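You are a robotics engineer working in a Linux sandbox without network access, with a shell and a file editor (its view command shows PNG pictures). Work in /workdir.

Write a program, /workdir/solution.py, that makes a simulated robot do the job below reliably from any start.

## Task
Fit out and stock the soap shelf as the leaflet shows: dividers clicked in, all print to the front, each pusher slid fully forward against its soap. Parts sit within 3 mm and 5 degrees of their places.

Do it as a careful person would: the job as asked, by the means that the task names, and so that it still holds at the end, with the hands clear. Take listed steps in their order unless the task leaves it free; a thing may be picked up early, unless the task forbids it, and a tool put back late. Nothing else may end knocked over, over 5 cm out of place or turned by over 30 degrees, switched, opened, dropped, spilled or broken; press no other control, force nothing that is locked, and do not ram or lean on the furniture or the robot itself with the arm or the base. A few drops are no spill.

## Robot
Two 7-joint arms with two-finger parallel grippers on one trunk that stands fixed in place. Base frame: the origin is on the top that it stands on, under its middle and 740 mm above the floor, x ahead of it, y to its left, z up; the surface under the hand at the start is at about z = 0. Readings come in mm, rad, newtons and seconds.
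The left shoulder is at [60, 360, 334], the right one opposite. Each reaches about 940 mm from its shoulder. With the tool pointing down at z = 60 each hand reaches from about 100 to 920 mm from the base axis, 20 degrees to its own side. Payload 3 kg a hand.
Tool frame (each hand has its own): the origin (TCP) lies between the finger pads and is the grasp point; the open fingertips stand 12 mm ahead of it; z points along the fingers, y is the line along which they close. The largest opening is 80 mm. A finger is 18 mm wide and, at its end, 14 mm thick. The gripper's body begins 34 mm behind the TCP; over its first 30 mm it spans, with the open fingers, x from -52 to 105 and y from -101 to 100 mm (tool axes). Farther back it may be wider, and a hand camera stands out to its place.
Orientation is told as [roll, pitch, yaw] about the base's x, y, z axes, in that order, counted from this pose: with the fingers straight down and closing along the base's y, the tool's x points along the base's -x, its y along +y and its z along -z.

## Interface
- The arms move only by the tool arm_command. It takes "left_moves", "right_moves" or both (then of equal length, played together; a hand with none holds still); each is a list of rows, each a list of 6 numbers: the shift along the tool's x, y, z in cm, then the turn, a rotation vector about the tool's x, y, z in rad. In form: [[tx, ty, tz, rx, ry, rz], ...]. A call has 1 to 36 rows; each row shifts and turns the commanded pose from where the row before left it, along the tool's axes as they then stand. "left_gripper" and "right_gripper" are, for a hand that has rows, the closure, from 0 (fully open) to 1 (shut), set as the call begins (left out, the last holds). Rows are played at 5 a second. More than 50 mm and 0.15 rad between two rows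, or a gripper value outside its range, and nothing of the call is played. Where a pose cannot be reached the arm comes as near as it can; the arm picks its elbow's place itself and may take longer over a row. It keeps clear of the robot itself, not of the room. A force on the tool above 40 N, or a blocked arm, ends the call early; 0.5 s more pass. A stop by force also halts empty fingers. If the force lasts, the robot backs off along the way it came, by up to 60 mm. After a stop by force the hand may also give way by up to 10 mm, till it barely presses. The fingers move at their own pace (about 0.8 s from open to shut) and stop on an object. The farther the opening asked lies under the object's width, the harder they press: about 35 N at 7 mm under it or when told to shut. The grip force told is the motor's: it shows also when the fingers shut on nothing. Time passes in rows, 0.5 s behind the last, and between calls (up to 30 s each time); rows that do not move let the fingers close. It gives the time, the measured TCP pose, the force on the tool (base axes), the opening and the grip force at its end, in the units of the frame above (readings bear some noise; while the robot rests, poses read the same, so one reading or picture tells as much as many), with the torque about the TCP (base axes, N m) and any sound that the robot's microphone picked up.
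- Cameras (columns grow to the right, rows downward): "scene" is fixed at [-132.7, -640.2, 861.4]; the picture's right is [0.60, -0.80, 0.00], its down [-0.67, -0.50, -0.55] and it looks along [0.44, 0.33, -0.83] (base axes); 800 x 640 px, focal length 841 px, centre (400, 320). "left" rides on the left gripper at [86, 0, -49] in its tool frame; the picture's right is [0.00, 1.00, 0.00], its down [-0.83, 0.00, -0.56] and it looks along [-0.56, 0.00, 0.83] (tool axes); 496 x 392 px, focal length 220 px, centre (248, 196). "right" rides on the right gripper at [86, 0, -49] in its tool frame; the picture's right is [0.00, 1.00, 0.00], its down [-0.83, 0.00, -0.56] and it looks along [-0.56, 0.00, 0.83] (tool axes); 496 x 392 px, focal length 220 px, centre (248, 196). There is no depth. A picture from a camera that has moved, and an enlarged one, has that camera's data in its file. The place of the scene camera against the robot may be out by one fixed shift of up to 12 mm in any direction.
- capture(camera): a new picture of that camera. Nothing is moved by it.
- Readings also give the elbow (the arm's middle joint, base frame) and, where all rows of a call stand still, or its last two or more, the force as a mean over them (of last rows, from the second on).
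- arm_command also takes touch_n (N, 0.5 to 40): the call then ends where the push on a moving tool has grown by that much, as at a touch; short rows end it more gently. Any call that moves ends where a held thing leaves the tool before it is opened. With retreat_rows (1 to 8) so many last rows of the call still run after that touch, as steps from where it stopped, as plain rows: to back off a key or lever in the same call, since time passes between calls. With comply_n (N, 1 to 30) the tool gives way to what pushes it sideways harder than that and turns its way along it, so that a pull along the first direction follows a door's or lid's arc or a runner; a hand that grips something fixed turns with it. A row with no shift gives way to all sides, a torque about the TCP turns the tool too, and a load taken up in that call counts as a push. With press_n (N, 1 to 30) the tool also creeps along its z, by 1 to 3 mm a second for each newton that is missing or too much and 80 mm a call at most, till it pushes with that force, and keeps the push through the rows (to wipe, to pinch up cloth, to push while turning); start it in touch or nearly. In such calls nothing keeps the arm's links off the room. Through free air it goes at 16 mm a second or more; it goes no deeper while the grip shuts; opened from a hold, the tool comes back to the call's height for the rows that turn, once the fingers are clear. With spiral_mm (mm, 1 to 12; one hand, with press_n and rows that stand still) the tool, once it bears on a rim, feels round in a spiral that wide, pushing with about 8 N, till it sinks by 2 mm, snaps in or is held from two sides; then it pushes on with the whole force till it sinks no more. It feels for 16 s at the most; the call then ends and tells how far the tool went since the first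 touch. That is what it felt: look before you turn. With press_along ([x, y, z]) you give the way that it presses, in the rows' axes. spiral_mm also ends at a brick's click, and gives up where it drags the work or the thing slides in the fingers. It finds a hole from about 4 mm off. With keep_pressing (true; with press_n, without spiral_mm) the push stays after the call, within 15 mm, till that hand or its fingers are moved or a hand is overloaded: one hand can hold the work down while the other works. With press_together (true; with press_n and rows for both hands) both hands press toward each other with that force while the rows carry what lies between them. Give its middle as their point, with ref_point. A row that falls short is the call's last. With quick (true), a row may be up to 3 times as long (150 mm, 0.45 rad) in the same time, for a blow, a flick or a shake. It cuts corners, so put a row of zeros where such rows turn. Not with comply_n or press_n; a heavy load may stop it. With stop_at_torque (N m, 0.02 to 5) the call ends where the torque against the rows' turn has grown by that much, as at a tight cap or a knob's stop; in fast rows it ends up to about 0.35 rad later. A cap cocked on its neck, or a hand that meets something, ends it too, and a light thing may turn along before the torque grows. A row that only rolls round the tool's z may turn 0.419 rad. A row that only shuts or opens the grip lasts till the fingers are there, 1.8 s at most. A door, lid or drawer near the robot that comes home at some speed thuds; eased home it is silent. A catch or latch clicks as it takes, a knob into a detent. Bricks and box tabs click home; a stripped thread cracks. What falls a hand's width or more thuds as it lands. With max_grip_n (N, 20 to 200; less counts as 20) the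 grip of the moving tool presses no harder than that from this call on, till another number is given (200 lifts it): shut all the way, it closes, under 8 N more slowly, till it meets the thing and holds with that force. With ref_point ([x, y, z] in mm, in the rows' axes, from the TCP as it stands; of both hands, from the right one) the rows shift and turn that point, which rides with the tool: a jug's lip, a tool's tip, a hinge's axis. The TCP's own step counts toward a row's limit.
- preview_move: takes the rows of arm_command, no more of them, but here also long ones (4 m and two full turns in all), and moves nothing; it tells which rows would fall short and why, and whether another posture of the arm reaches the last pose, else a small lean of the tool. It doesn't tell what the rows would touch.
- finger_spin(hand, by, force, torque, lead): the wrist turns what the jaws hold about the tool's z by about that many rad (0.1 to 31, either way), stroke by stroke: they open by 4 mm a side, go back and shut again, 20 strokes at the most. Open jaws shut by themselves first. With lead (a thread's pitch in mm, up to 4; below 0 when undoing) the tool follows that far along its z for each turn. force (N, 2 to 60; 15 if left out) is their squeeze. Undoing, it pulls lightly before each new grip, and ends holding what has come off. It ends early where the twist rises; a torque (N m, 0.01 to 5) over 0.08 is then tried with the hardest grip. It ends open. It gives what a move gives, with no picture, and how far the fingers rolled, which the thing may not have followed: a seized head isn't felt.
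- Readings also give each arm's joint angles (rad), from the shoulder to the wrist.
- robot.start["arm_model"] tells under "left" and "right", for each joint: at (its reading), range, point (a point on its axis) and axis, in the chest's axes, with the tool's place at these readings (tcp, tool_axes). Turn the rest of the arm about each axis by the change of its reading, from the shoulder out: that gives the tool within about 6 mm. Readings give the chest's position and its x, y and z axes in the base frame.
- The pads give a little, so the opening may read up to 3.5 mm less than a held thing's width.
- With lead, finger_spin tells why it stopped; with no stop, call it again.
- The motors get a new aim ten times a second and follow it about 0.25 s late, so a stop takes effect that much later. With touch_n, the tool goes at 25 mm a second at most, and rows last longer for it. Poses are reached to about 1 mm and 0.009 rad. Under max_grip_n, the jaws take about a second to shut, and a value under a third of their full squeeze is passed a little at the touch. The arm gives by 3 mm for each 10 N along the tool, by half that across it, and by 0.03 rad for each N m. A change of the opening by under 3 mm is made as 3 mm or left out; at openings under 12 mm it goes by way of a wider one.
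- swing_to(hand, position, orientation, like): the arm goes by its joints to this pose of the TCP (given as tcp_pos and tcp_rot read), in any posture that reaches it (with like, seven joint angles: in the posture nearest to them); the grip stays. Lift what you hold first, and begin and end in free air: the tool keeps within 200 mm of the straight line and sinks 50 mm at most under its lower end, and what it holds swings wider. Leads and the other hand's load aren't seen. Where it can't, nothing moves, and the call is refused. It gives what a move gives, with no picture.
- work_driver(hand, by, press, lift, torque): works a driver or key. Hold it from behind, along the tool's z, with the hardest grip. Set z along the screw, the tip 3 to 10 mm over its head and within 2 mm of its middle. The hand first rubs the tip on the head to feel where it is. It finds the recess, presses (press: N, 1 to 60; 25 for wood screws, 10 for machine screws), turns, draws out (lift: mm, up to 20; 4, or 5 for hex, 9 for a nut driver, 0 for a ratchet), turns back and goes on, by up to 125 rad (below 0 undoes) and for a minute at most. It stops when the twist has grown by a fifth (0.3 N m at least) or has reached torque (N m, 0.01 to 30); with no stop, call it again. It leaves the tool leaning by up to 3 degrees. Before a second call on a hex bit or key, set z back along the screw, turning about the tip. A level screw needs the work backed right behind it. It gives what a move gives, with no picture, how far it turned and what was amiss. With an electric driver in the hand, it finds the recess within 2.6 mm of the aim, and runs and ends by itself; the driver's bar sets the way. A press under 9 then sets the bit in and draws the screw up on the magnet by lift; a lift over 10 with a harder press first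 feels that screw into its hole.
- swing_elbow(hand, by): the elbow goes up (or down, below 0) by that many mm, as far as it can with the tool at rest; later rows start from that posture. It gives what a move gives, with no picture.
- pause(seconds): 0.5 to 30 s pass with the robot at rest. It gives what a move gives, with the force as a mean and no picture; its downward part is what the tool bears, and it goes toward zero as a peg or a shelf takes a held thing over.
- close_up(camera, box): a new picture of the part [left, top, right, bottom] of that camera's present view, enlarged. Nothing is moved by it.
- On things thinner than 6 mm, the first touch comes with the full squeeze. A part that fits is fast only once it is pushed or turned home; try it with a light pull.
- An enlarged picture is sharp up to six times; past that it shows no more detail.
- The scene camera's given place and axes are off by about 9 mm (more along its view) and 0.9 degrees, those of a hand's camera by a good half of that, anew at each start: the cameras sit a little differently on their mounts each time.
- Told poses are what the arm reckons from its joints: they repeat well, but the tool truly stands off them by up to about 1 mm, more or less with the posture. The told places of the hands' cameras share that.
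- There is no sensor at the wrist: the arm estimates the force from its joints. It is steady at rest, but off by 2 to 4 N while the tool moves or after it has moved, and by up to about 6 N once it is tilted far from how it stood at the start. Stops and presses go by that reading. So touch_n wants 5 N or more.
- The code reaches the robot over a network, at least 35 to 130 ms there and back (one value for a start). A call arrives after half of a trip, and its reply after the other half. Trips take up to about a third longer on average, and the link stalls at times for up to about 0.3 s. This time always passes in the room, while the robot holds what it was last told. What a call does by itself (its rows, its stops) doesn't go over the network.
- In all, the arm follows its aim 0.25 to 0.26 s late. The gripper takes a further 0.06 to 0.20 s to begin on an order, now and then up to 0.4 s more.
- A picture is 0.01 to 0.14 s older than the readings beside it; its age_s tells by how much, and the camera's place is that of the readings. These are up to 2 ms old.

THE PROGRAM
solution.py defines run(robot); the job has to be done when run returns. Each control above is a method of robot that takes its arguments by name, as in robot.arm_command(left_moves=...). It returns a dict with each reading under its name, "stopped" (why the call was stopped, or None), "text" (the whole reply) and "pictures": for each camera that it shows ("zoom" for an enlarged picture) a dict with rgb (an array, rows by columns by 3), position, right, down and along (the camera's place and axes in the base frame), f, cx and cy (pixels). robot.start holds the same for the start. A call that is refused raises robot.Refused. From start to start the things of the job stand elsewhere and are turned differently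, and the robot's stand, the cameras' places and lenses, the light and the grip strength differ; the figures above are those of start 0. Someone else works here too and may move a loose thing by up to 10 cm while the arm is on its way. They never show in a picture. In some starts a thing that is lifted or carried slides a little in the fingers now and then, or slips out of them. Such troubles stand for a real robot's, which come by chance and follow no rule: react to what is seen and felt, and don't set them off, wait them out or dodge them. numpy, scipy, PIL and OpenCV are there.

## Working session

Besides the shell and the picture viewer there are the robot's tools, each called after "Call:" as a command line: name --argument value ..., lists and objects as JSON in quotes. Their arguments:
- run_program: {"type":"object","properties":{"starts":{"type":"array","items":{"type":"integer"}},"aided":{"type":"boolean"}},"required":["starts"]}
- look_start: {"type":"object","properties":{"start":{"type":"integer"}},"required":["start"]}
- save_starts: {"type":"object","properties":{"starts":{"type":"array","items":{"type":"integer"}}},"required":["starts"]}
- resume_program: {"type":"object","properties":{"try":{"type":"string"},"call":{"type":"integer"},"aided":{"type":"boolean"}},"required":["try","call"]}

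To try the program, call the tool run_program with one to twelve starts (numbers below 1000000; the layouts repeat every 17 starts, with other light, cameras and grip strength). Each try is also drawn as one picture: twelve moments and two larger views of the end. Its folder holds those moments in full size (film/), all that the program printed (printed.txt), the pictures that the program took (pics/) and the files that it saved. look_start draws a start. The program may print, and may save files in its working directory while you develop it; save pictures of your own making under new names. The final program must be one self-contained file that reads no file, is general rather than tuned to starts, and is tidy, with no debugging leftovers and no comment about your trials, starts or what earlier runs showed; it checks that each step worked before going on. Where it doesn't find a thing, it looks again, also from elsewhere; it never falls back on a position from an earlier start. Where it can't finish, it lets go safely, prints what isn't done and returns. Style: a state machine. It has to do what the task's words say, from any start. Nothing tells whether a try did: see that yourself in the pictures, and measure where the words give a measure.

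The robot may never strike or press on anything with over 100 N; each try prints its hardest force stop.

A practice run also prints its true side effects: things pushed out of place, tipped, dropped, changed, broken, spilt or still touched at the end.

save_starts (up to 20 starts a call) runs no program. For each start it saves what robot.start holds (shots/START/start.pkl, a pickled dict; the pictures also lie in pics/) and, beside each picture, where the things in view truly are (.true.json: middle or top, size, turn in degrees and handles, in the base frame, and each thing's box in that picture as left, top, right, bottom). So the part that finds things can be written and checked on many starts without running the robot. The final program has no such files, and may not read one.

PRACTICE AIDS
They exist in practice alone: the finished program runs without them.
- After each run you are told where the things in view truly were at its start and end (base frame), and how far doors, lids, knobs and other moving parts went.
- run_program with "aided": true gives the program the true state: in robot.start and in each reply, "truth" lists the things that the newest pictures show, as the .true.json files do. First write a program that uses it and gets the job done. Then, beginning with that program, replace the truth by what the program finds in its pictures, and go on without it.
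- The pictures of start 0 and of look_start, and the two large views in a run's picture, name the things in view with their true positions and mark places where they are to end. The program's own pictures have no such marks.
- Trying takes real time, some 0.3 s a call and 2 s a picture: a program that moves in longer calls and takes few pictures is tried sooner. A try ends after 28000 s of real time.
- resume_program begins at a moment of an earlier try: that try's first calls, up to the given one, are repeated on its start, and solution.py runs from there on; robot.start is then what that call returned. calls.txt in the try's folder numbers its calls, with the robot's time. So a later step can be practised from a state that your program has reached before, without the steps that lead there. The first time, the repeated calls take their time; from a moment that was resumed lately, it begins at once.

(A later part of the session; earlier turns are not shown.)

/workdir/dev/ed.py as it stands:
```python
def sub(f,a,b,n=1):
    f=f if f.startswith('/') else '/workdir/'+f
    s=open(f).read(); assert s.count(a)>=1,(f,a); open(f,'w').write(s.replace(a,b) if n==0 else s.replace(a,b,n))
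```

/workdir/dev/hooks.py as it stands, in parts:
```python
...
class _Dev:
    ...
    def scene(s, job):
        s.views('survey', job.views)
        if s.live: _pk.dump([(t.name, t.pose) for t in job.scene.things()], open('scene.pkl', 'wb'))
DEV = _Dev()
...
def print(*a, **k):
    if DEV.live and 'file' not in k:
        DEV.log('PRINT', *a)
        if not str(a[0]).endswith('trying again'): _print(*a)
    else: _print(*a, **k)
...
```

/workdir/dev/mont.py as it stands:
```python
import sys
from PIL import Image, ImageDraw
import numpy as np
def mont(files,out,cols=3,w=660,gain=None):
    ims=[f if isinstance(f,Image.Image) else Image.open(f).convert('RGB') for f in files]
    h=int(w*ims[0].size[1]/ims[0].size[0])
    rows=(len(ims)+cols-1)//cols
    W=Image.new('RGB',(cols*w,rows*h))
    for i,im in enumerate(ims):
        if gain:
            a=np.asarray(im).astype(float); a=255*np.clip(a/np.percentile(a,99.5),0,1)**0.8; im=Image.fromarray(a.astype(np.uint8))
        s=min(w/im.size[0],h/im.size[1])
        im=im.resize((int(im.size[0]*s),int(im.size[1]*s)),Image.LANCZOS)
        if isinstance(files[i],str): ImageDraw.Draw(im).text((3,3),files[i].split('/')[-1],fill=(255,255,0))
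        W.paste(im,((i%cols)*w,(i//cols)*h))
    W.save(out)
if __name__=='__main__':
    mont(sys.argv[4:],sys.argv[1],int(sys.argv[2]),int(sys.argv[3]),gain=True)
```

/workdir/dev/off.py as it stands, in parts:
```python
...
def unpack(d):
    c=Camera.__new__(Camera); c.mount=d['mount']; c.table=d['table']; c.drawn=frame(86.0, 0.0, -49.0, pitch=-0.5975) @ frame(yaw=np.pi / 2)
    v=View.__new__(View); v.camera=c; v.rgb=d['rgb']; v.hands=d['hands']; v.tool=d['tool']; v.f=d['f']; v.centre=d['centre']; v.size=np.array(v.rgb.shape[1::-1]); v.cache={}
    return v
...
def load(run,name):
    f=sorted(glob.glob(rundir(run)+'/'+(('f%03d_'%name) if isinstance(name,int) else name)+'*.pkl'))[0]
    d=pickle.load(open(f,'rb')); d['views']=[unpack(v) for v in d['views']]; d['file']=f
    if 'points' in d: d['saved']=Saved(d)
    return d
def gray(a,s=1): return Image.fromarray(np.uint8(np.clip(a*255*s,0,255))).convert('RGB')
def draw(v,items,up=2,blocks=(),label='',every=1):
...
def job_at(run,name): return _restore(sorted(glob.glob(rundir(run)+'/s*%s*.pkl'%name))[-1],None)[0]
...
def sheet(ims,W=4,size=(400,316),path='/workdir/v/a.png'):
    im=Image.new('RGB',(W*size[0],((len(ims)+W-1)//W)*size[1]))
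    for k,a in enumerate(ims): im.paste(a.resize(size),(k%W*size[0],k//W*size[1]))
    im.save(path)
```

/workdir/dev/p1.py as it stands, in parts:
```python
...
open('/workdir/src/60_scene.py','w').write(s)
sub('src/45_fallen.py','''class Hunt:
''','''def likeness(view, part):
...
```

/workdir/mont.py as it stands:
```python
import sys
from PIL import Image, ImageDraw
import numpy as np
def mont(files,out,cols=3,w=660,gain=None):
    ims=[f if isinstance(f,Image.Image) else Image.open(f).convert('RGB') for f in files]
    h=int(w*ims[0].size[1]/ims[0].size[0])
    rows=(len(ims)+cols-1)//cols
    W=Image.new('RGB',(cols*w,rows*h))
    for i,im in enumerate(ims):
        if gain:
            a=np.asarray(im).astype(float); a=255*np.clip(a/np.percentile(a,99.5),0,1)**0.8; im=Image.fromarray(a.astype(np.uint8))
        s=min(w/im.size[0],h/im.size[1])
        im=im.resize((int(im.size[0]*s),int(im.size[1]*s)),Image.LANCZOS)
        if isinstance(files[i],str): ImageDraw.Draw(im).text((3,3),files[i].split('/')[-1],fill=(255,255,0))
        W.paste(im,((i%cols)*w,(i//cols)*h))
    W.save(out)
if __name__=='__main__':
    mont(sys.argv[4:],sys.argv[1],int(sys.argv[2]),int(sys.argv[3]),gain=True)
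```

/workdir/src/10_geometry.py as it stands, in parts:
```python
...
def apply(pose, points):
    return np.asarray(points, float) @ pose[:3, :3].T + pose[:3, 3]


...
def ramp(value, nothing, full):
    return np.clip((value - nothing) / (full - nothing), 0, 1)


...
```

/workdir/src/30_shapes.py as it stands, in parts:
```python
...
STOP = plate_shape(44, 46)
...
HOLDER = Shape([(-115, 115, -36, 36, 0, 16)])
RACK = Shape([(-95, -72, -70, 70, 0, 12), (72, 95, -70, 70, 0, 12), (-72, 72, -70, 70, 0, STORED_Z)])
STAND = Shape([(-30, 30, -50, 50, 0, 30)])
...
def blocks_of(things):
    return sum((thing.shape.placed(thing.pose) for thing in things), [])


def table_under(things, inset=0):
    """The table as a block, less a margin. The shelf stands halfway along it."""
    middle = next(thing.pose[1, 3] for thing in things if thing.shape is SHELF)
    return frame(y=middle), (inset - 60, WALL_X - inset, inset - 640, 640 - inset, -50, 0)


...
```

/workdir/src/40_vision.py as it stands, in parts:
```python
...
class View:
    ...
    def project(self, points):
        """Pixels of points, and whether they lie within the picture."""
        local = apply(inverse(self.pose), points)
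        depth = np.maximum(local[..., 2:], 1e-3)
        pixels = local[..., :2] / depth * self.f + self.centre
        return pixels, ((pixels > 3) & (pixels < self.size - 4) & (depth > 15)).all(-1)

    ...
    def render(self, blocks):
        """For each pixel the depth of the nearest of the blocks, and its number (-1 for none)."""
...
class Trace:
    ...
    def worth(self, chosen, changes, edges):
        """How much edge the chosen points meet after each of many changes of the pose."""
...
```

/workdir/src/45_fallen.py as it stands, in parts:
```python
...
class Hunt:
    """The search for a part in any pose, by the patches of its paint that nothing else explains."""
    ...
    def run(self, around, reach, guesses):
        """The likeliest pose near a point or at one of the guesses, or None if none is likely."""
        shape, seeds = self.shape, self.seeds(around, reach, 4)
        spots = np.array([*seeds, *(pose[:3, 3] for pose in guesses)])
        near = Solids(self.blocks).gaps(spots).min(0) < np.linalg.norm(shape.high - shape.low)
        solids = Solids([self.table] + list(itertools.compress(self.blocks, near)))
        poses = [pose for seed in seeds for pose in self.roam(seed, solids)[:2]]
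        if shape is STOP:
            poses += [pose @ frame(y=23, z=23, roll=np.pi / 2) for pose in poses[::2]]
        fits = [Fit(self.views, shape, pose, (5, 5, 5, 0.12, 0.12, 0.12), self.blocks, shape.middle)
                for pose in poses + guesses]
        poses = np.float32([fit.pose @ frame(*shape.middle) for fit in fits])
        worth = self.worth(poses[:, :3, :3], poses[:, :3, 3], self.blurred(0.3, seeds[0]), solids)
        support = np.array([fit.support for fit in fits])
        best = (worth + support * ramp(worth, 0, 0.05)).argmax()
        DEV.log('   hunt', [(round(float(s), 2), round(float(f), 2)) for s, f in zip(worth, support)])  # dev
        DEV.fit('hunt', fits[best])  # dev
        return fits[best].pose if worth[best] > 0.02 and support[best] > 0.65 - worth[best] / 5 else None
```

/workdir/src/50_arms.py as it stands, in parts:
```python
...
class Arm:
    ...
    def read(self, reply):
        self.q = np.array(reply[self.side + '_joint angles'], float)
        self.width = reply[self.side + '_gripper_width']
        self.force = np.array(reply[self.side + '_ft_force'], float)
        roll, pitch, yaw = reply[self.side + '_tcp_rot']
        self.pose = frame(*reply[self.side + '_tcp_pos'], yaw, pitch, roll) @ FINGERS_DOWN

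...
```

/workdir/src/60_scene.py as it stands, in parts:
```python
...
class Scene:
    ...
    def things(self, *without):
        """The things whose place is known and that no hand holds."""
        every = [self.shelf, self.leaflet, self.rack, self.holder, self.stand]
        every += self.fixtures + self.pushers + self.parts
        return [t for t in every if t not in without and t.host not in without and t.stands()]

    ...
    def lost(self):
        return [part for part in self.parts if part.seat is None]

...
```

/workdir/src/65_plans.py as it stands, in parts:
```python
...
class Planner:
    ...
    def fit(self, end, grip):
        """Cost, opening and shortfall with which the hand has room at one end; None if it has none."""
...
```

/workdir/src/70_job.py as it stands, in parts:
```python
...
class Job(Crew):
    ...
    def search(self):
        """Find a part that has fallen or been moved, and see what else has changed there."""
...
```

```bash
cd /workdir; cat > dev/t96.py <<'E'
import glob,re,os,collections
import numpy as np
C=collections.defaultdict(list)
for d in sorted(glob.glob('/workdir/runs/04[2-9]*')+glob.glob('/workdir/runs/0[5-9]*')):
    if not os.path.exists(d+'/log.txt'): continue
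    log=open(d+'/log.txt',errors='ignore').read().splitlines()
    for k,l in enumerate(log):
        if l.startswith('   hunt ['):
            L=np.array(eval(l[8:])); b=(L[:,0]+L[:,1]*np.clip(L[:,0]/0.05,0,1)).argmax()
            for m in log[k+1:k+6]:
                if m.startswith('   hunt ['): break
                t=re.match(r'\s+TRUE (.*) d \[([^\]]*)\] tilt (\d+) believed ([\d.]+)',m)
                if t:
                    e=np.linalg.norm([float(x) for x in t.group(2).split()]); bad=e>6 or abs(float(t.group(3))-float(t.group(4)))>15 and abs(180-float(t.group(3))-float(t.group(4)))>15
                    C[t.group(1).split()[-1],bool(bad)].append((float(L[b,0]),float(L[b,1]),os.path.basename(d)[:3]+'/'+d.split('start')[-1],round(e))); break
for k in sorted(C):
    v=sorted(C[k]); print(k,len(v),' '.join('%.2f/%.2f@%s:%d'%x for x in v[:12]))
E
python3 dev/t96.py; echo; grep -ah "TRUE" runs/04[3-9]*/log.txt runs/05*/log.txt | grep -ac OFF;  cat > dev/t97.py <<'E'
import glob,re,os,collections
import numpy as np
C=collections.defaultdict(list)
for d in sorted(glob.glob('/workdir/runs/03[8-9]*')+glob.glob('/workdir/runs/0[4-9]*')):
    if not os.path.exists(d+'/log.txt'): continue
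    log=open(d+'/log.txt',errors='ignore').read().splitlines()
    for k,l in enumerate(log):
        t=re.match(r'\s+TRUE (.*) d \[([^\]]*)\] tilt (\d+) believed ([\d.]+)',l)
        if t and ' held ' in log[k+1]:
            e=np.linalg.norm([float(x) for x in t.group(2).split()]); a=abs(float(t.group(3))-float(t.group(4))); a=min(a,abs(180-float(t.group(3))-float(t.group(4))))
            if e>5 or a>6:
                s=re.search(r'sup ([\d.]+)',log[k+1]).group(1); w=re.search(r'wide.*sup ([\d.]+)',log[k+2]); 
                C[t.group(1).split()[-1]].append('%d/%d°:%s>%s%s'%(e,a,s[1:],w.group(1)[1:] if w else '-','' if 'SLID' in ''.join(log[k+2:k+4]) else '!'+os.path.basename(d)[1:3]+'/'+d.split('start')[-1]))
for k in sorted(C): print(k,len(C[k]),' '.join(C[k])[:1500])
E
python3 dev/t97.py
```

```text
('divider', False) 9 0.37/0.82@042/72:4 0.37/0.93@042/67:1 0.38/0.92@051/201:2 0.43/0.89@042/69:0 0.44/0.93@042/67:1 0.45/0.92@042/69:0 0.63/0.81@042/72:4 0.81/0.88@042/67:1 0.85/0.93@042/67:1
('divider', True) 7 0.45/0.77@051/201:25 0.53/0.81@042/64:212 0.54/0.86@042/64:212 0.78/0.96@051/204:46 0.84/0.93@051/204:84 0.87/0.94@051/204:46 0.88/0.93@051/204:84
('sign', True) 3 0.05/0.64@042/70:32 0.06/0.67@042/70:32 0.08/0.78@042/70:13
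('soap', False) 50 0.32/0.96@046/69:1 0.42/0.93@042/68:0 0.42/0.96@042/74:1 0.45/0.97@048/110:1 0.49/0.93@051/214:0 0.52/0.98@042/68:0 0.53/0.92@042/74:1 0.54/0.93@048/110:0 0.55/0.94@046/69:1 0.56/0.93@051/200:1 0.57/0.90@051/206:1 0.59/0.88@042/66:1
('stop', False) 23 0.07/0.85@042/68:1 0.20/0.80@047/1:2 0.21/0.90@042/68:1 0.32/0.70@047/1:1 0.39/0.97@042/66:1 0.43/0.83@042/70:1 0.43/0.97@042/69:1 0.44/0.80@051/206:2 0.47/0.71@042/72:1 0.54/0.92@051/206:2 0.57/0.94@042/72:3 0.63/0.85@047/1:2
('stop', True) 9 0.05/0.70@051/204:294 0.06/0.68@051/200:9 0.07/0.71@051/200:298 0.07/0.76@051/204:362 0.08/0.69@051/204:296 0.10/0.67@048/108:19 0.10/0.74@051/200:9 0.31/0.65@047/1:24 0.42/0.63@049/40:157
('ticket', False) 84 0.03/0.85@043/106:2 0.11/0.81@042/66:3 0.14/0.89@048/110:1 0.22/0.96@051/212:1 0.23/0.70@042/66:2 0.23/0.75@043/106:1 0.26/0.99@051/212:2 0.30/0.79@048/110:2 0.35/0.92@043/102:1 0.43/0.98@043/102:1 0.44/0.95@051/212:3 0.44/0.98@042/74:1

247
divider 168 127/0°:.90>-!38/5 293/0°:.97>-!38/5 269/0°:.94>-!38/5 13/0°:.48>.86 126/0°:.89>-!38/7 310/0°:.87>-!38/7 286/0°:.76>-!38/7 126/0°:.84>-!38/9 292/0°:.96>-!38/9 267/0°:.74>.84!38/9 127/0°:.95>-!40/34 126/0°:.62>.91 289/0°:.87>-!40/36 288/0°:.83>-!40/36 289/0°:.82>.90!40/36 288/0°:.90>-!40/36 263/0°:.90>-!40/36 126/0°:.92>-!40/42 291/0°:.94>-!40/42 266/0°:.91>-!40/42 125/0°:.79>.88!40/44 326/0°:.89>-!40/44 305/0°:.92>-!40/44 126/0°:.90>-!40/45 306/0°:.88>-!40/45 282/0°:.83>-!40/45 126/0°:.98>-!40/47 298/0°:.90>-!40/47 272/0°:.99>-!40/47 127/0°:.83>-!40/49 281/0°:.88>-!40/49 255/0°:.93>-!40/49 126/0°:.83>.91!41/52 298/0°:.90>-!41/52 273/0°:.96>-!41/52 10/1°:.80>-!41/52 9/0°:.82>.96!41/52 10/2°:.73>.80!41/52 9/0°:.80>.92!41/52 142/0°:.92>-!41/53 130/0°:.93>-!41/53 71/0°:.89>-!41/53 127/0°:.91>-!41/56 293/0°:.94>-!41/56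 269/0°:.92>-!41/56 127/0°:.87>-!41/65 130/0°:.90>-!41/65 68/0°:.89>-!41/65 126/0°:.76>-!42/64 127/0°:.89>-!42/66 281/0°:.91>-!42/66 256/0°:.91>-!42/66 127/0°:.87>-!42/67 313/0°:.94>-!42/67 290/0°:.91>-!42/67 126/0°:.95>-!42/68 302/0°:.78>.86!42/68 279/0°:.94>-!42/68 125/0°:.93>-!42/69 297/0°:.98>-!42/69 274/0°:.96>-!42/69 142/0°:.96>-!42/70 130/0°:.94>-!42/70 70/0°:.88>-!42/70 127/0°:.88>-!42/72 130/0°:.88>-!42/72 72/0°:.92>-!42/72 127/0°:.93>-!43/100 280/0°:.91>-!43/100 256/0°:.98>-!43/100 127/0°:.91>-!43/101 314/0°:.84>.98!43/101 292/0°:.85>-!43/101 126/0°:.80>-!43/102 302/0°:.93>-!43/102 278/0°:.84>-!43/102 126/0°:.93>-!43/103 297/0°:.92>-!43/103 273/0°:.96>-!43/1
soap 15 19/0°:.43>.48!38/5 19/0°:.46>.49!38/5 20/0°:.55>.56!38/5 5/0°:.66>.96 20/0°:.38>.49!40/37 20/0°:.42>.40!40/37 21/0°:.42>.57!40/37 29/4°:.66>.78 7/0°:.48>.94 7/3°:.48>.96 6/0°:.50>.94 6/0°:.91>-!48/112 5/0°:.93>-!48/112 6/0°:.86>-!51/200 6/0°:.67>.80
stop 15 8/0°:.90>.96!38/6 8/0°:.89>-!38/6 5/1°:.68>.79!40/37 11/4°:.85>-!40/37 5/0°:.73>.87 7/2°:.56>.87 5/4°:.69>.86 5/2°:.62>.85 5/0°:.68>.87 5/2°:.66>.78 7/10°:.75>-!49/57 7/0°:.67>.84 18/15°:.47>.36!51/200 6/0°:.63>.83 10/1°:.60>.85
ticket 19 9/0°:.71>.84!38/4 7/4°:.00>.00!38/5 7/5°:.00>.00!38/5 6/4°:.00>.00!38/5 5/3°:.74>.99 12/3°:.82>.97!38/6 5/0°:.83>-!40/36 5/1°:.67>.00 5/1°:.74>.97 2/6°:.79>-!43/106 5/1°:.78>.84!48/110 5/0°:.83>.96 5/0°:.98>-!48/110 5/1°:.94>-!51/206 5/1°:.91>.99!51/206 5/0°:.99>-!51/206 5/0°:.00>-!51/206 8/0°:.56>.00 9/0°:.51>.97
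```

```bash
cd /workdir; n=$(grep -a -n "TROUBLE the front" runs/051_start204/log.txt | head -1 | cut -d: -f1); sed -n "$((n-10)),$((n+22))p" runs/051_start204/log.txt | grep -av "swing\|paint\|review" | cut -c1-330; ls runs/051_start204/ | grep -a "hunt\|round" | tr '\n' ' '
```

```text
  plan front stop [ 378. -556.] front stop cost 2.6 [('right', 'Z/X o15 l0 a0', 0, 121), ('right', 'Z/X o15 l0 a0', 0, 113)]
== approach  call 345 t=541 real=426
   fit 062 holder sup 0.93 n 1192 d [-0.17 -0.13  0.71] [ 0.  -0.  -2.3]
== grasp  call 352 t=551 real=430
    glide r [ 377.5 -556.4   76. ] err [-0.4  0.8  0.3] [ 2. -0.  3.] F [-1. -1.  1.] w 17.4  
   fit 063 resting front stop sup 0.96 n 211 d [-0.47 -0.28  1.14] [-8.8 -1.8  4.1]
    glide r [ 377.  -556.6   68.1] err [-0.3 -0.4 -0. ] [ 2.  1. -1.] F [-2. -1. -0.] w 17.4  
    glide r [ 377.  -556.6   48.1] err [ 0.8 -0.5 -0.1] [ 2.  1. -1.] F [-1.  0. -0.] w 17.4 {'touch_n': 7} 
   closed 2.7 [-0.8  0.4 -0.4] [-0.07  0.57  0.14 -0.01 -0.01  0.  ]
TROUBLE the front stop has slipped out of the right hand
PRINT the front stop has slipped out of the right hand; trying again
== recover  call 359 t=560 real=435
    glide r [ 377.7 -557.    77.7] err [0. 0. 0.] [0. 0. 0.] F [-1. -0.  0.] w 12.0 {'touch_n': 7} 
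    glide r [ 377.5 -557.   107.7] err [-0.7  0.4  0.2] [0. 0. 0.] F [-1.  0. -1.] w 12.0  
    glide r [ 376.8 -556.6  139. ] err [ 1.  -0.4  0.2] [0. 0. 0.] F [-1.  0. -0.] w 12.0  
== next_step  call 363 t=568 real=437
== search  call 363 t=568 real=437
   hunt [(0.01, 0.76), (0.01, 0.79), (0.07, 0.5), (0.08, 0.44), (-0.01, 0.82), (0.04, 0.38), (-0.48, 0.14), (-0.6, 0.37), (-0.0, 0.78), (0.08, 0.42), (0.03, 0.66), (-0.5, 0.14), (-0.38, 0.56), (-0.01, 0.82)]
   fit 064 hunt sup 0.50 n 302 d [ 3.77 -0.53  2.78] [-5.5 16.5  4. ]
   hunt [(-0.03, 0.62), (-0.03, 0.54), (0.04, 0.63), (0.0, 0.76), (-0.09, 0.72), (-0.11, 0.65), (-0.05, 0.68), (-0.0, 0.51), (-0.04, 0.67), (0.01, 0.72), (-0.08, 0.86), (-0.0, 0.65), (-0.29, 0.51), (-0.05, 0.93)]
   fit 065 hunt sup 0.63 n 475 d [-0.74 -2.64  1.43] [-18.9  30.6  25.4]
   hunt [(-0.12, 0.81), (-0.15, 0.84), (-0.06, 0.75), (-0.09, 0.62), (-0.01, 0.52), (-0.04, 0.49), (-0.15, 0.75), (-0.07, 0.81), (-0.06, 0.77), (-0.08, 0.71), (-0.08, 0.51), (-0.05, 0.64), (-0.32, 0.59), (-0.03, 0.93)]
   fit 066 hunt sup 0.52 n 375 d [-2.37  0.59  1.01] [-50.4 -19.   22.6]
f003_hunt.pkl f015_hunt.pkl f025_hunt.pkl f036_hunt.pkl f064_hunt.pkl f065_hunt.pkl f066_hunt.pkl f067_hunt.pkl f070_hunt.pkl f071_hunt.pkl f074_hunt.pkl f075_hunt.pkl f078_hunt.pkl f079_hunt.pkl v_round0116.pkl v_round0129.pkl v_round0208.pkl v_round0221.pkl v_round0377.pkl v_round0422.pkl v_round0438.pkl v_round0453.pkl v_round0472.pkl v_round0516.pkl v_round0532.pkl v_round0548.pkl v_round0563.pkl v_round0588.pkl 
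```

```bash
cd /workdir; cat > dev/t98.py <<'E'
import glob,re,os,collections
import numpy as np
out=[]
for d in sorted(glob.glob('/workdir/runs/04[2-9]*')+glob.glob('/workdir/runs/0[5-9]*')):
    if not os.path.exists(d+'/log.txt'): continue
    log=open(d+'/log.txt',errors='ignore').read().splitlines(); name='?'
    for k,l in enumerate(log):
        m=re.match(r'TROUBLE the (.*) has slipped',l)
        if m: name=m.group(1).split()[-1]
        if l.startswith('   hunt ['):
            L=np.array(eval(l[8:])); b=(L[:,0]+L[:,1]*np.clip(L[:,0]/0.05,0,1)).argmax()
            if L[-1,1]>0.55 and L[-1,0]<0.25: out.append('%s %s guess %s best %s'%(os.path.basename(d)[:3]+'/'+d.split('start')[-1],name,L[-1],L[b]))
print('\n'.join(out))
E
python3 dev/t98.py; cd dev; cat > t99.py <<'E'
from off import *
d=load('051_start204',64); job=job_at('051_start204','0363_search'); part=job.scene.lost()[0]
H=Hunt(d['views'],part,job.scene.things(part)); ims=[]
for v,(dep,vo) in zip(d['views'],H.maps):
    px=v.project(apply(part.last_seen[-1],part.shape.middle)[None])[0][0]
    a=draw(v,[(STOP,part.last_seen[-1])],up=4,every=3); b=gray((vo+1.2)/2.2).resize(a.size)
    box=(px[0]*4-200,px[1]*4-158,px[0]*4+200,px[1]*4+158); ims+=[a.crop(box),b.crop(box)]
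sheet(ims)
E
python3 t99.py
```

```text
042/64 divider guess [-0.2   0.63] best [0.53 0.81]
042/64 divider guess [-0.28  0.62] best [0.54 0.86]
042/66 ticket guess [-0.16  0.68] best [0.11 0.81]
042/72 divider guess [-0.18  0.65] best [0.63 0.81]
043/102 ticket guess [-0.25  0.58] best [0.85 1.  ]
046/69 ? guess [-0.46  0.65] best [0.32 0.96]
047/1 ? guess [0.19 0.79] best [0.2 0.8]
047/1 ? guess [-0.19  0.88] best [0.65 0.28]
047/1 ? guess [-0.1   0.94] best [-0.08  0.36]
047/1 ? guess [-0.13  0.92] best [-0.08  0.45]
047/1 ? guess [0.01 0.91] best [0.01 0.91]
047/1 ? guess [-0.11  0.95] best [0.79 0.34]
047/1 ? guess [-0.09  0.94] best [0.82 0.32]
047/1 ? guess [-0.09  0.95] best [0.83 0.34]
048/108 ? guess [-0.07  0.79] best [0.1  0.67]
048/108 ? guess [-0.06  0.76] best [0.28 0.38]
051/204 stop guess [-0.01  0.82] best [0.07 0.5 ]
051/204 stop guess [-0.05  0.93] best [0.04 0.63]
051/204 stop guess [-0.03  0.93] best [-0.01  0.52]
051/204 stop guess [-0.03  0.92] best [0.07 0.76]
051/204 stop guess [-0.09  0.98] best [0.05 0.7 ]
051/204 stop guess [-0.09  0.95] best [0.08 0.69]
051/212 ticket guess [-0.17  0.63] best [0.22 0.96]
```

View /workdir/v/a.png

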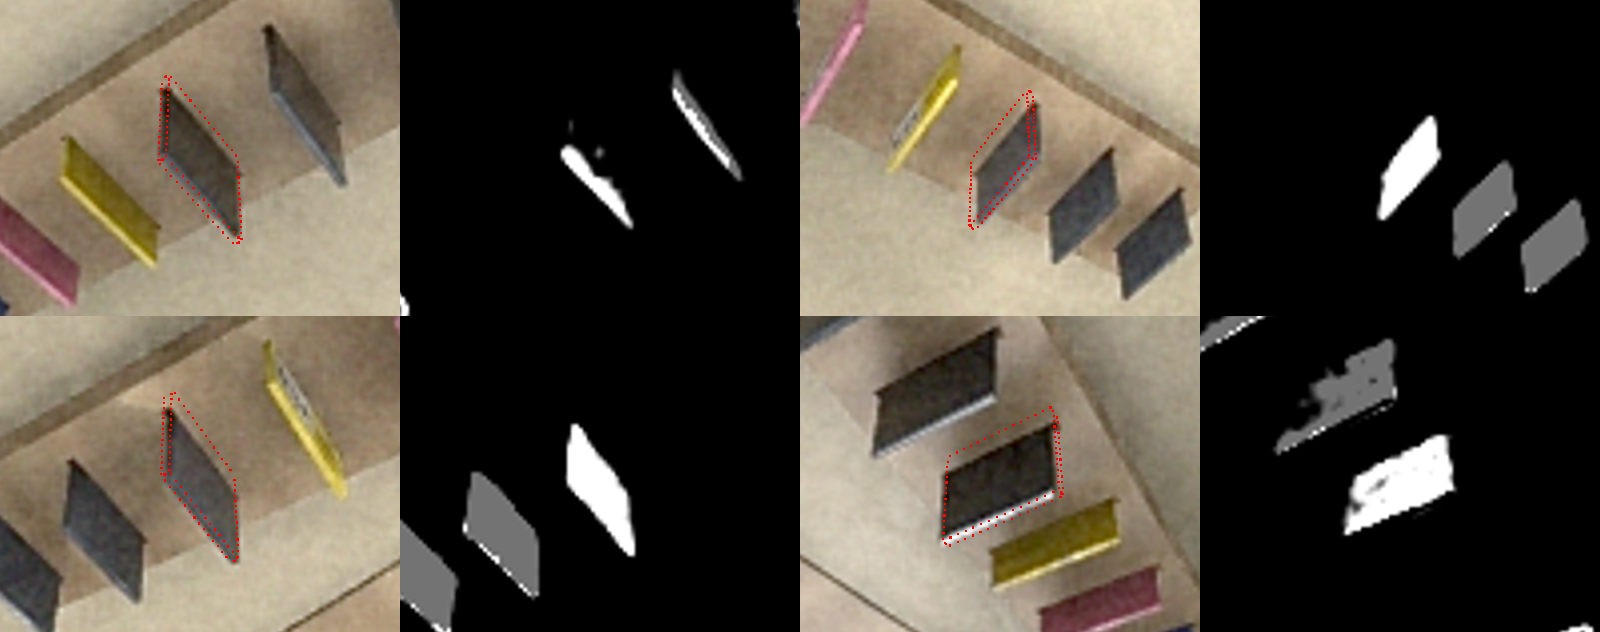

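```bash
cd /workdir/dev; python3 - <<'E'
from ed import sub
sub('src/45_fallen.py','''        best = (worth + support * ramp(worth, 0, 0.05)).argmax()
        DEV.log('   hunt', [(round(float(s), 2), round(float(f), 2)) for s, f in zip(worth, support)])  # dev
        DEV.fit('hunt', fits[best])  # dev
        return fits[best].pose if worth[best] > 0.02 and support[best] > 0.65 - worth[best] / 5 else None
''','''        DEV.log('   hunt', [(round(float(s), 2), round(float(f), 2)) for s, f in zip(worth, support)])  # dev
        guessed = np.arange(len(fits)) >= len(fits) - len(guesses)
        worth[guessed & (worth > -0.2) & (worth < 0.1)] = 0.1
        likely = (worth > 0.02) & (support > np.interp(worth, (0, 0.15, 0.3, 1), (0.82, 0.76, 0.59, 0.45)))
        best = (worth + support + likely).argmax()
        DEV.fit('hunt', fits[best])  # dev
        return fits[best].pose if likely[best] else None
''')
E
sed -n 1,32p ../src/40_vision.py; cat t83.py | head -40
```

```text
# ------------------------------------------------------------------------------------ vision

BEARINGS = np.arange(8) * np.pi / 8
TABLE_TINT = np.array([0.08, -0.2, 0.0], np.float32)
PAINTS = {   # from log(red / green), log(blue / green) and log brightness against the table
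    'green': lambda u, v, l: ramp(u, -0.08, -0.16) * ramp(u, -0.5, -0.4) * ramp(v, -0.3, -0.45),
    'lemon': lambda u, v, l: (ramp(v, -0.5, -0.8) * ramp(u, -0.03, 0.04)
                              * ramp(u + 0.085 * v, 0.15, 0.09)),
    'rose': lambda u, v, l: ramp(u, 0.15, 0.3) * ramp(v, -0.15, -0.05),
    'ocean': lambda u, v, l: ramp(v - u, 0.42, 0.58),
    'orange': lambda u, v, l: ramp(u, 0.42, 0.55) * ramp(v, -0.42, -0.52),
    'red': lambda u, v, l: ramp(u, 0.4, 0.6) * ramp(v, -0.55, -0.45) * ramp(v, -0.08, -0.17),
    'white': lambda u, v, l: ramp(np.hypot(u + 0.02, v - 0.03), 0.2, 0.13) * ramp(l, -0.6, -0.4),
    'pale': lambda u, v, l: ramp(np.hypot(u, v + 0.03), 0.3, 0.2) * ramp(l, -1.0, -0.8),
    'slate': lambda u, v, l: (ramp(l, -0.15, -0.35) * ramp(v - u - 0.2 * l, -0.1, 0.0)
                              * ramp(v - u, 0.6, 0.45)),
    'dark': lambda u, v, l: ramp(l, -0.4, -0.7) * ramp(v - u, -0.3, -0.15) * ramp(v - u, 0.6, 0.45),
}


def log_colours(rgb):
    a = np.log(cv2.GaussianBlur(rgb.astype(np.float32), (0, 0), 0.9) + 6)
    return np.dstack([a[..., 0] - a[..., 1], a[..., 2] - a[..., 1], a.mean(2)])


def sample(image, pixels):
    """Values of an image at an array of pixel positions."""
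    flat = pixels.reshape(-1, 2).astype(np.float32)
    padded = np.resize(flat, (len(flat) // 4096 + 1, 4096, 2))
    values = cv2.remap(image, padded, None, cv2.INTER_LINEAR, borderMode=cv2.BORDER_REPLICATE)
    return values.reshape(-1, *image.shape[2:])[:len(flat)].reshape(
from off import *
import re
part_no=int(sys.argv[1]); only=sys.argv[2:] ; out=[]
k=0
for d in sorted(glob.glob('/workdir/runs/03[5-9]*')+glob.glob('/workdir/runs/04*')):
    if not os.path.exists(d+'/log.txt'): continue
    log=open(d+'/log.txt',errors='ignore').read()
    for m in re.finditer(r'== search  call (\d+).*?(?=\n== |\Z)',log,re.S):
        n=int(m.group(1)); f=re.findall(r'found ([a-z ]+) \(array\(\[([^\]]*)\]',m.group(0))
        rounds=[r for r in sorted(glob.glob(d+'/v_round*.pkl')) if int(r[-8:-4])>n]
        if not rounds or not glob.glob(d+'/s%04d_search.pkl'%n): continue
        k+=1
        if k%2!=part_no: continue
        try: job=job_at(d,'%04d_search'%n)
        except Exception as e: continue
        part=job.scene.lost()[0]
        if only and not any(o in part.name for o in only): continue
        f=[x for x in f if x[0]==part.name]
        want=np.array([float(x) for x in f[-1][1].split(',')]) if f else None
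        vs=[unpack(v) for v in pickle.load(open(rounds[0],'rb'))['views']]
        if not vs: continue
        at=apply(part.last_seen[0],part.shape.middle)
        pose=Hunt(vs,part,job.scene.things(part)).run(at,230,part.last_seen)
        res='none' if pose is None else 'n/a' if want is None else '%.0f'%min(np.linalg.norm((pose@fl)[:3,3]-want) for fl in part.shape.flips(X,Y,Z))
        print(os.path.basename(d),n,part.name.replace(' ','_'),res,flush=True)
```

```bash
cd /workdir/dev; export OMP_NUM_THREADS=1 OPENBLAS_NUM_THREADS=1; cat > t100.py <<'E'
from off import *
import re
DEV.quiet=True
# tints of stops that are known (in the holder or the shelf), over all saved rounds
rows=[]; neg=[]
for d in sorted(glob.glob('/workdir/runs/04[2-9]*')+glob.glob('/workdir/runs/05*')):
    S=sorted(glob.glob(d+'/s*_search.pkl'))
    if not S: continue
    n=int(os.path.basename(S[0])[1:5]); R=[r for r in sorted(glob.glob(d+'/v_round*.pkl')) if int(r[-8:-4])>n]
    if not R: continue
    try: job=job_at(d,'%04d_search'%n)
    except Exception: continue
    th=job.scene.things(); own=[t for t in th for _ in t.shape.blocks]
    for v in [unpack(x) for x in pickle.load(open(R[0],'rb'))['views']]:
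        dep,num=v.render(blocks_of(th)+v.hands); t=np.float32(v.tint)
        m=cv2.erode(np.uint8(np.array([o.shape is STOP for o in own]+[False]*(len(v.hands)+1))[num]),np.ones((3,3)))>0
        if m.sum()>20: rows.append(t[m][::max(1,m.sum()//60)])
        m=cv2.erode(np.uint8(np.array([o.shape in (HOLDER,RACK,STAND) for o in own]+[False]*len(v.hands)+[True])[num]),np.ones((7,7)))>0
        m&=v.render([table_under(th,30)])[1]==0
        neg.append(t[m][::20])
P,N=np.concatenate(rows),np.concatenate(neg); print(len(P),len(N))
for k,a,b in ((0.2,-0.1,0),(0.25,-0.1,0),(0.3,-0.1,0),(0.3,-0.07,0.03),(0.35,-0.05,0.05),(0.4,-0.05,0.05),(0.5,0,0.1)):
    f=lambda u,v,l: ramp(l,-0.15,-0.35)*ramp(v-u-k*l,a,b)*ramp(v-u,0.6,0.45)
    print(k,a,b,'%.3f %.4f'%(f(*P.T).mean(),f(*N.T).mean()))
E
python3 t100.py
```

```text
2980 334517
0.2 -0.1 0 0.577 0.0163
0.25 -0.1 0 0.672 0.0179
0.3 -0.1 0 0.755 0.0196
0.3 -0.07 0.03 0.702 0.0177
0.35 -0.05 0.05 0.744 0.0182
0.4 -0.05 0.05 0.813 0.0201
0.5 0 0.1 0.852 0.0209
```

```bash
cd /workdir; ls; wc -l src/*.py; grep -n "slate" src/*.py | head -20
```

```text
build.py
c1.py
c2.py
c3.py
c4.py
dev
e1.py
e2.py
e3.py
k1.py
k2.py
kin.py
lib0.py
m1.py
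m2.py
met.py
mont.py
pics
runs
shots
solution.py
src
start0
v
    18 src/00_head.py
   127 src/10_geometry.py
   118 src/20_chain.py
   241 src/30_shapes.py
   421 src/40_vision.py
   145 src/45_fallen.py
   313 src/50_arms.py
   303 src/60_scene.py
   324 src/65_plans.py
   111 src/68_crew.py
   580 src/70_job.py
     5 src/90_run.py
  2706 total
src/40_vision.py:16:    'slate': lambda u, v, l: (ramp(l, -0.15, -0.35) * ramp(v - u - 0.2 * l, -0.1, 0.0)
src/45_fallen.py:8:    return {DIVIDER: ['white', 'slate'], STOP: ['slate', 'white'], SIGN: ['red', 'white', 'rose'],
src/45_fallen.py:9:            BOX: [thing.flavour, 'white', 'slate'], TICKET: [thing.flavour, 'white'],
src/45_fallen.py:11:            }.get(thing.shape, ['white', 'slate'])
```

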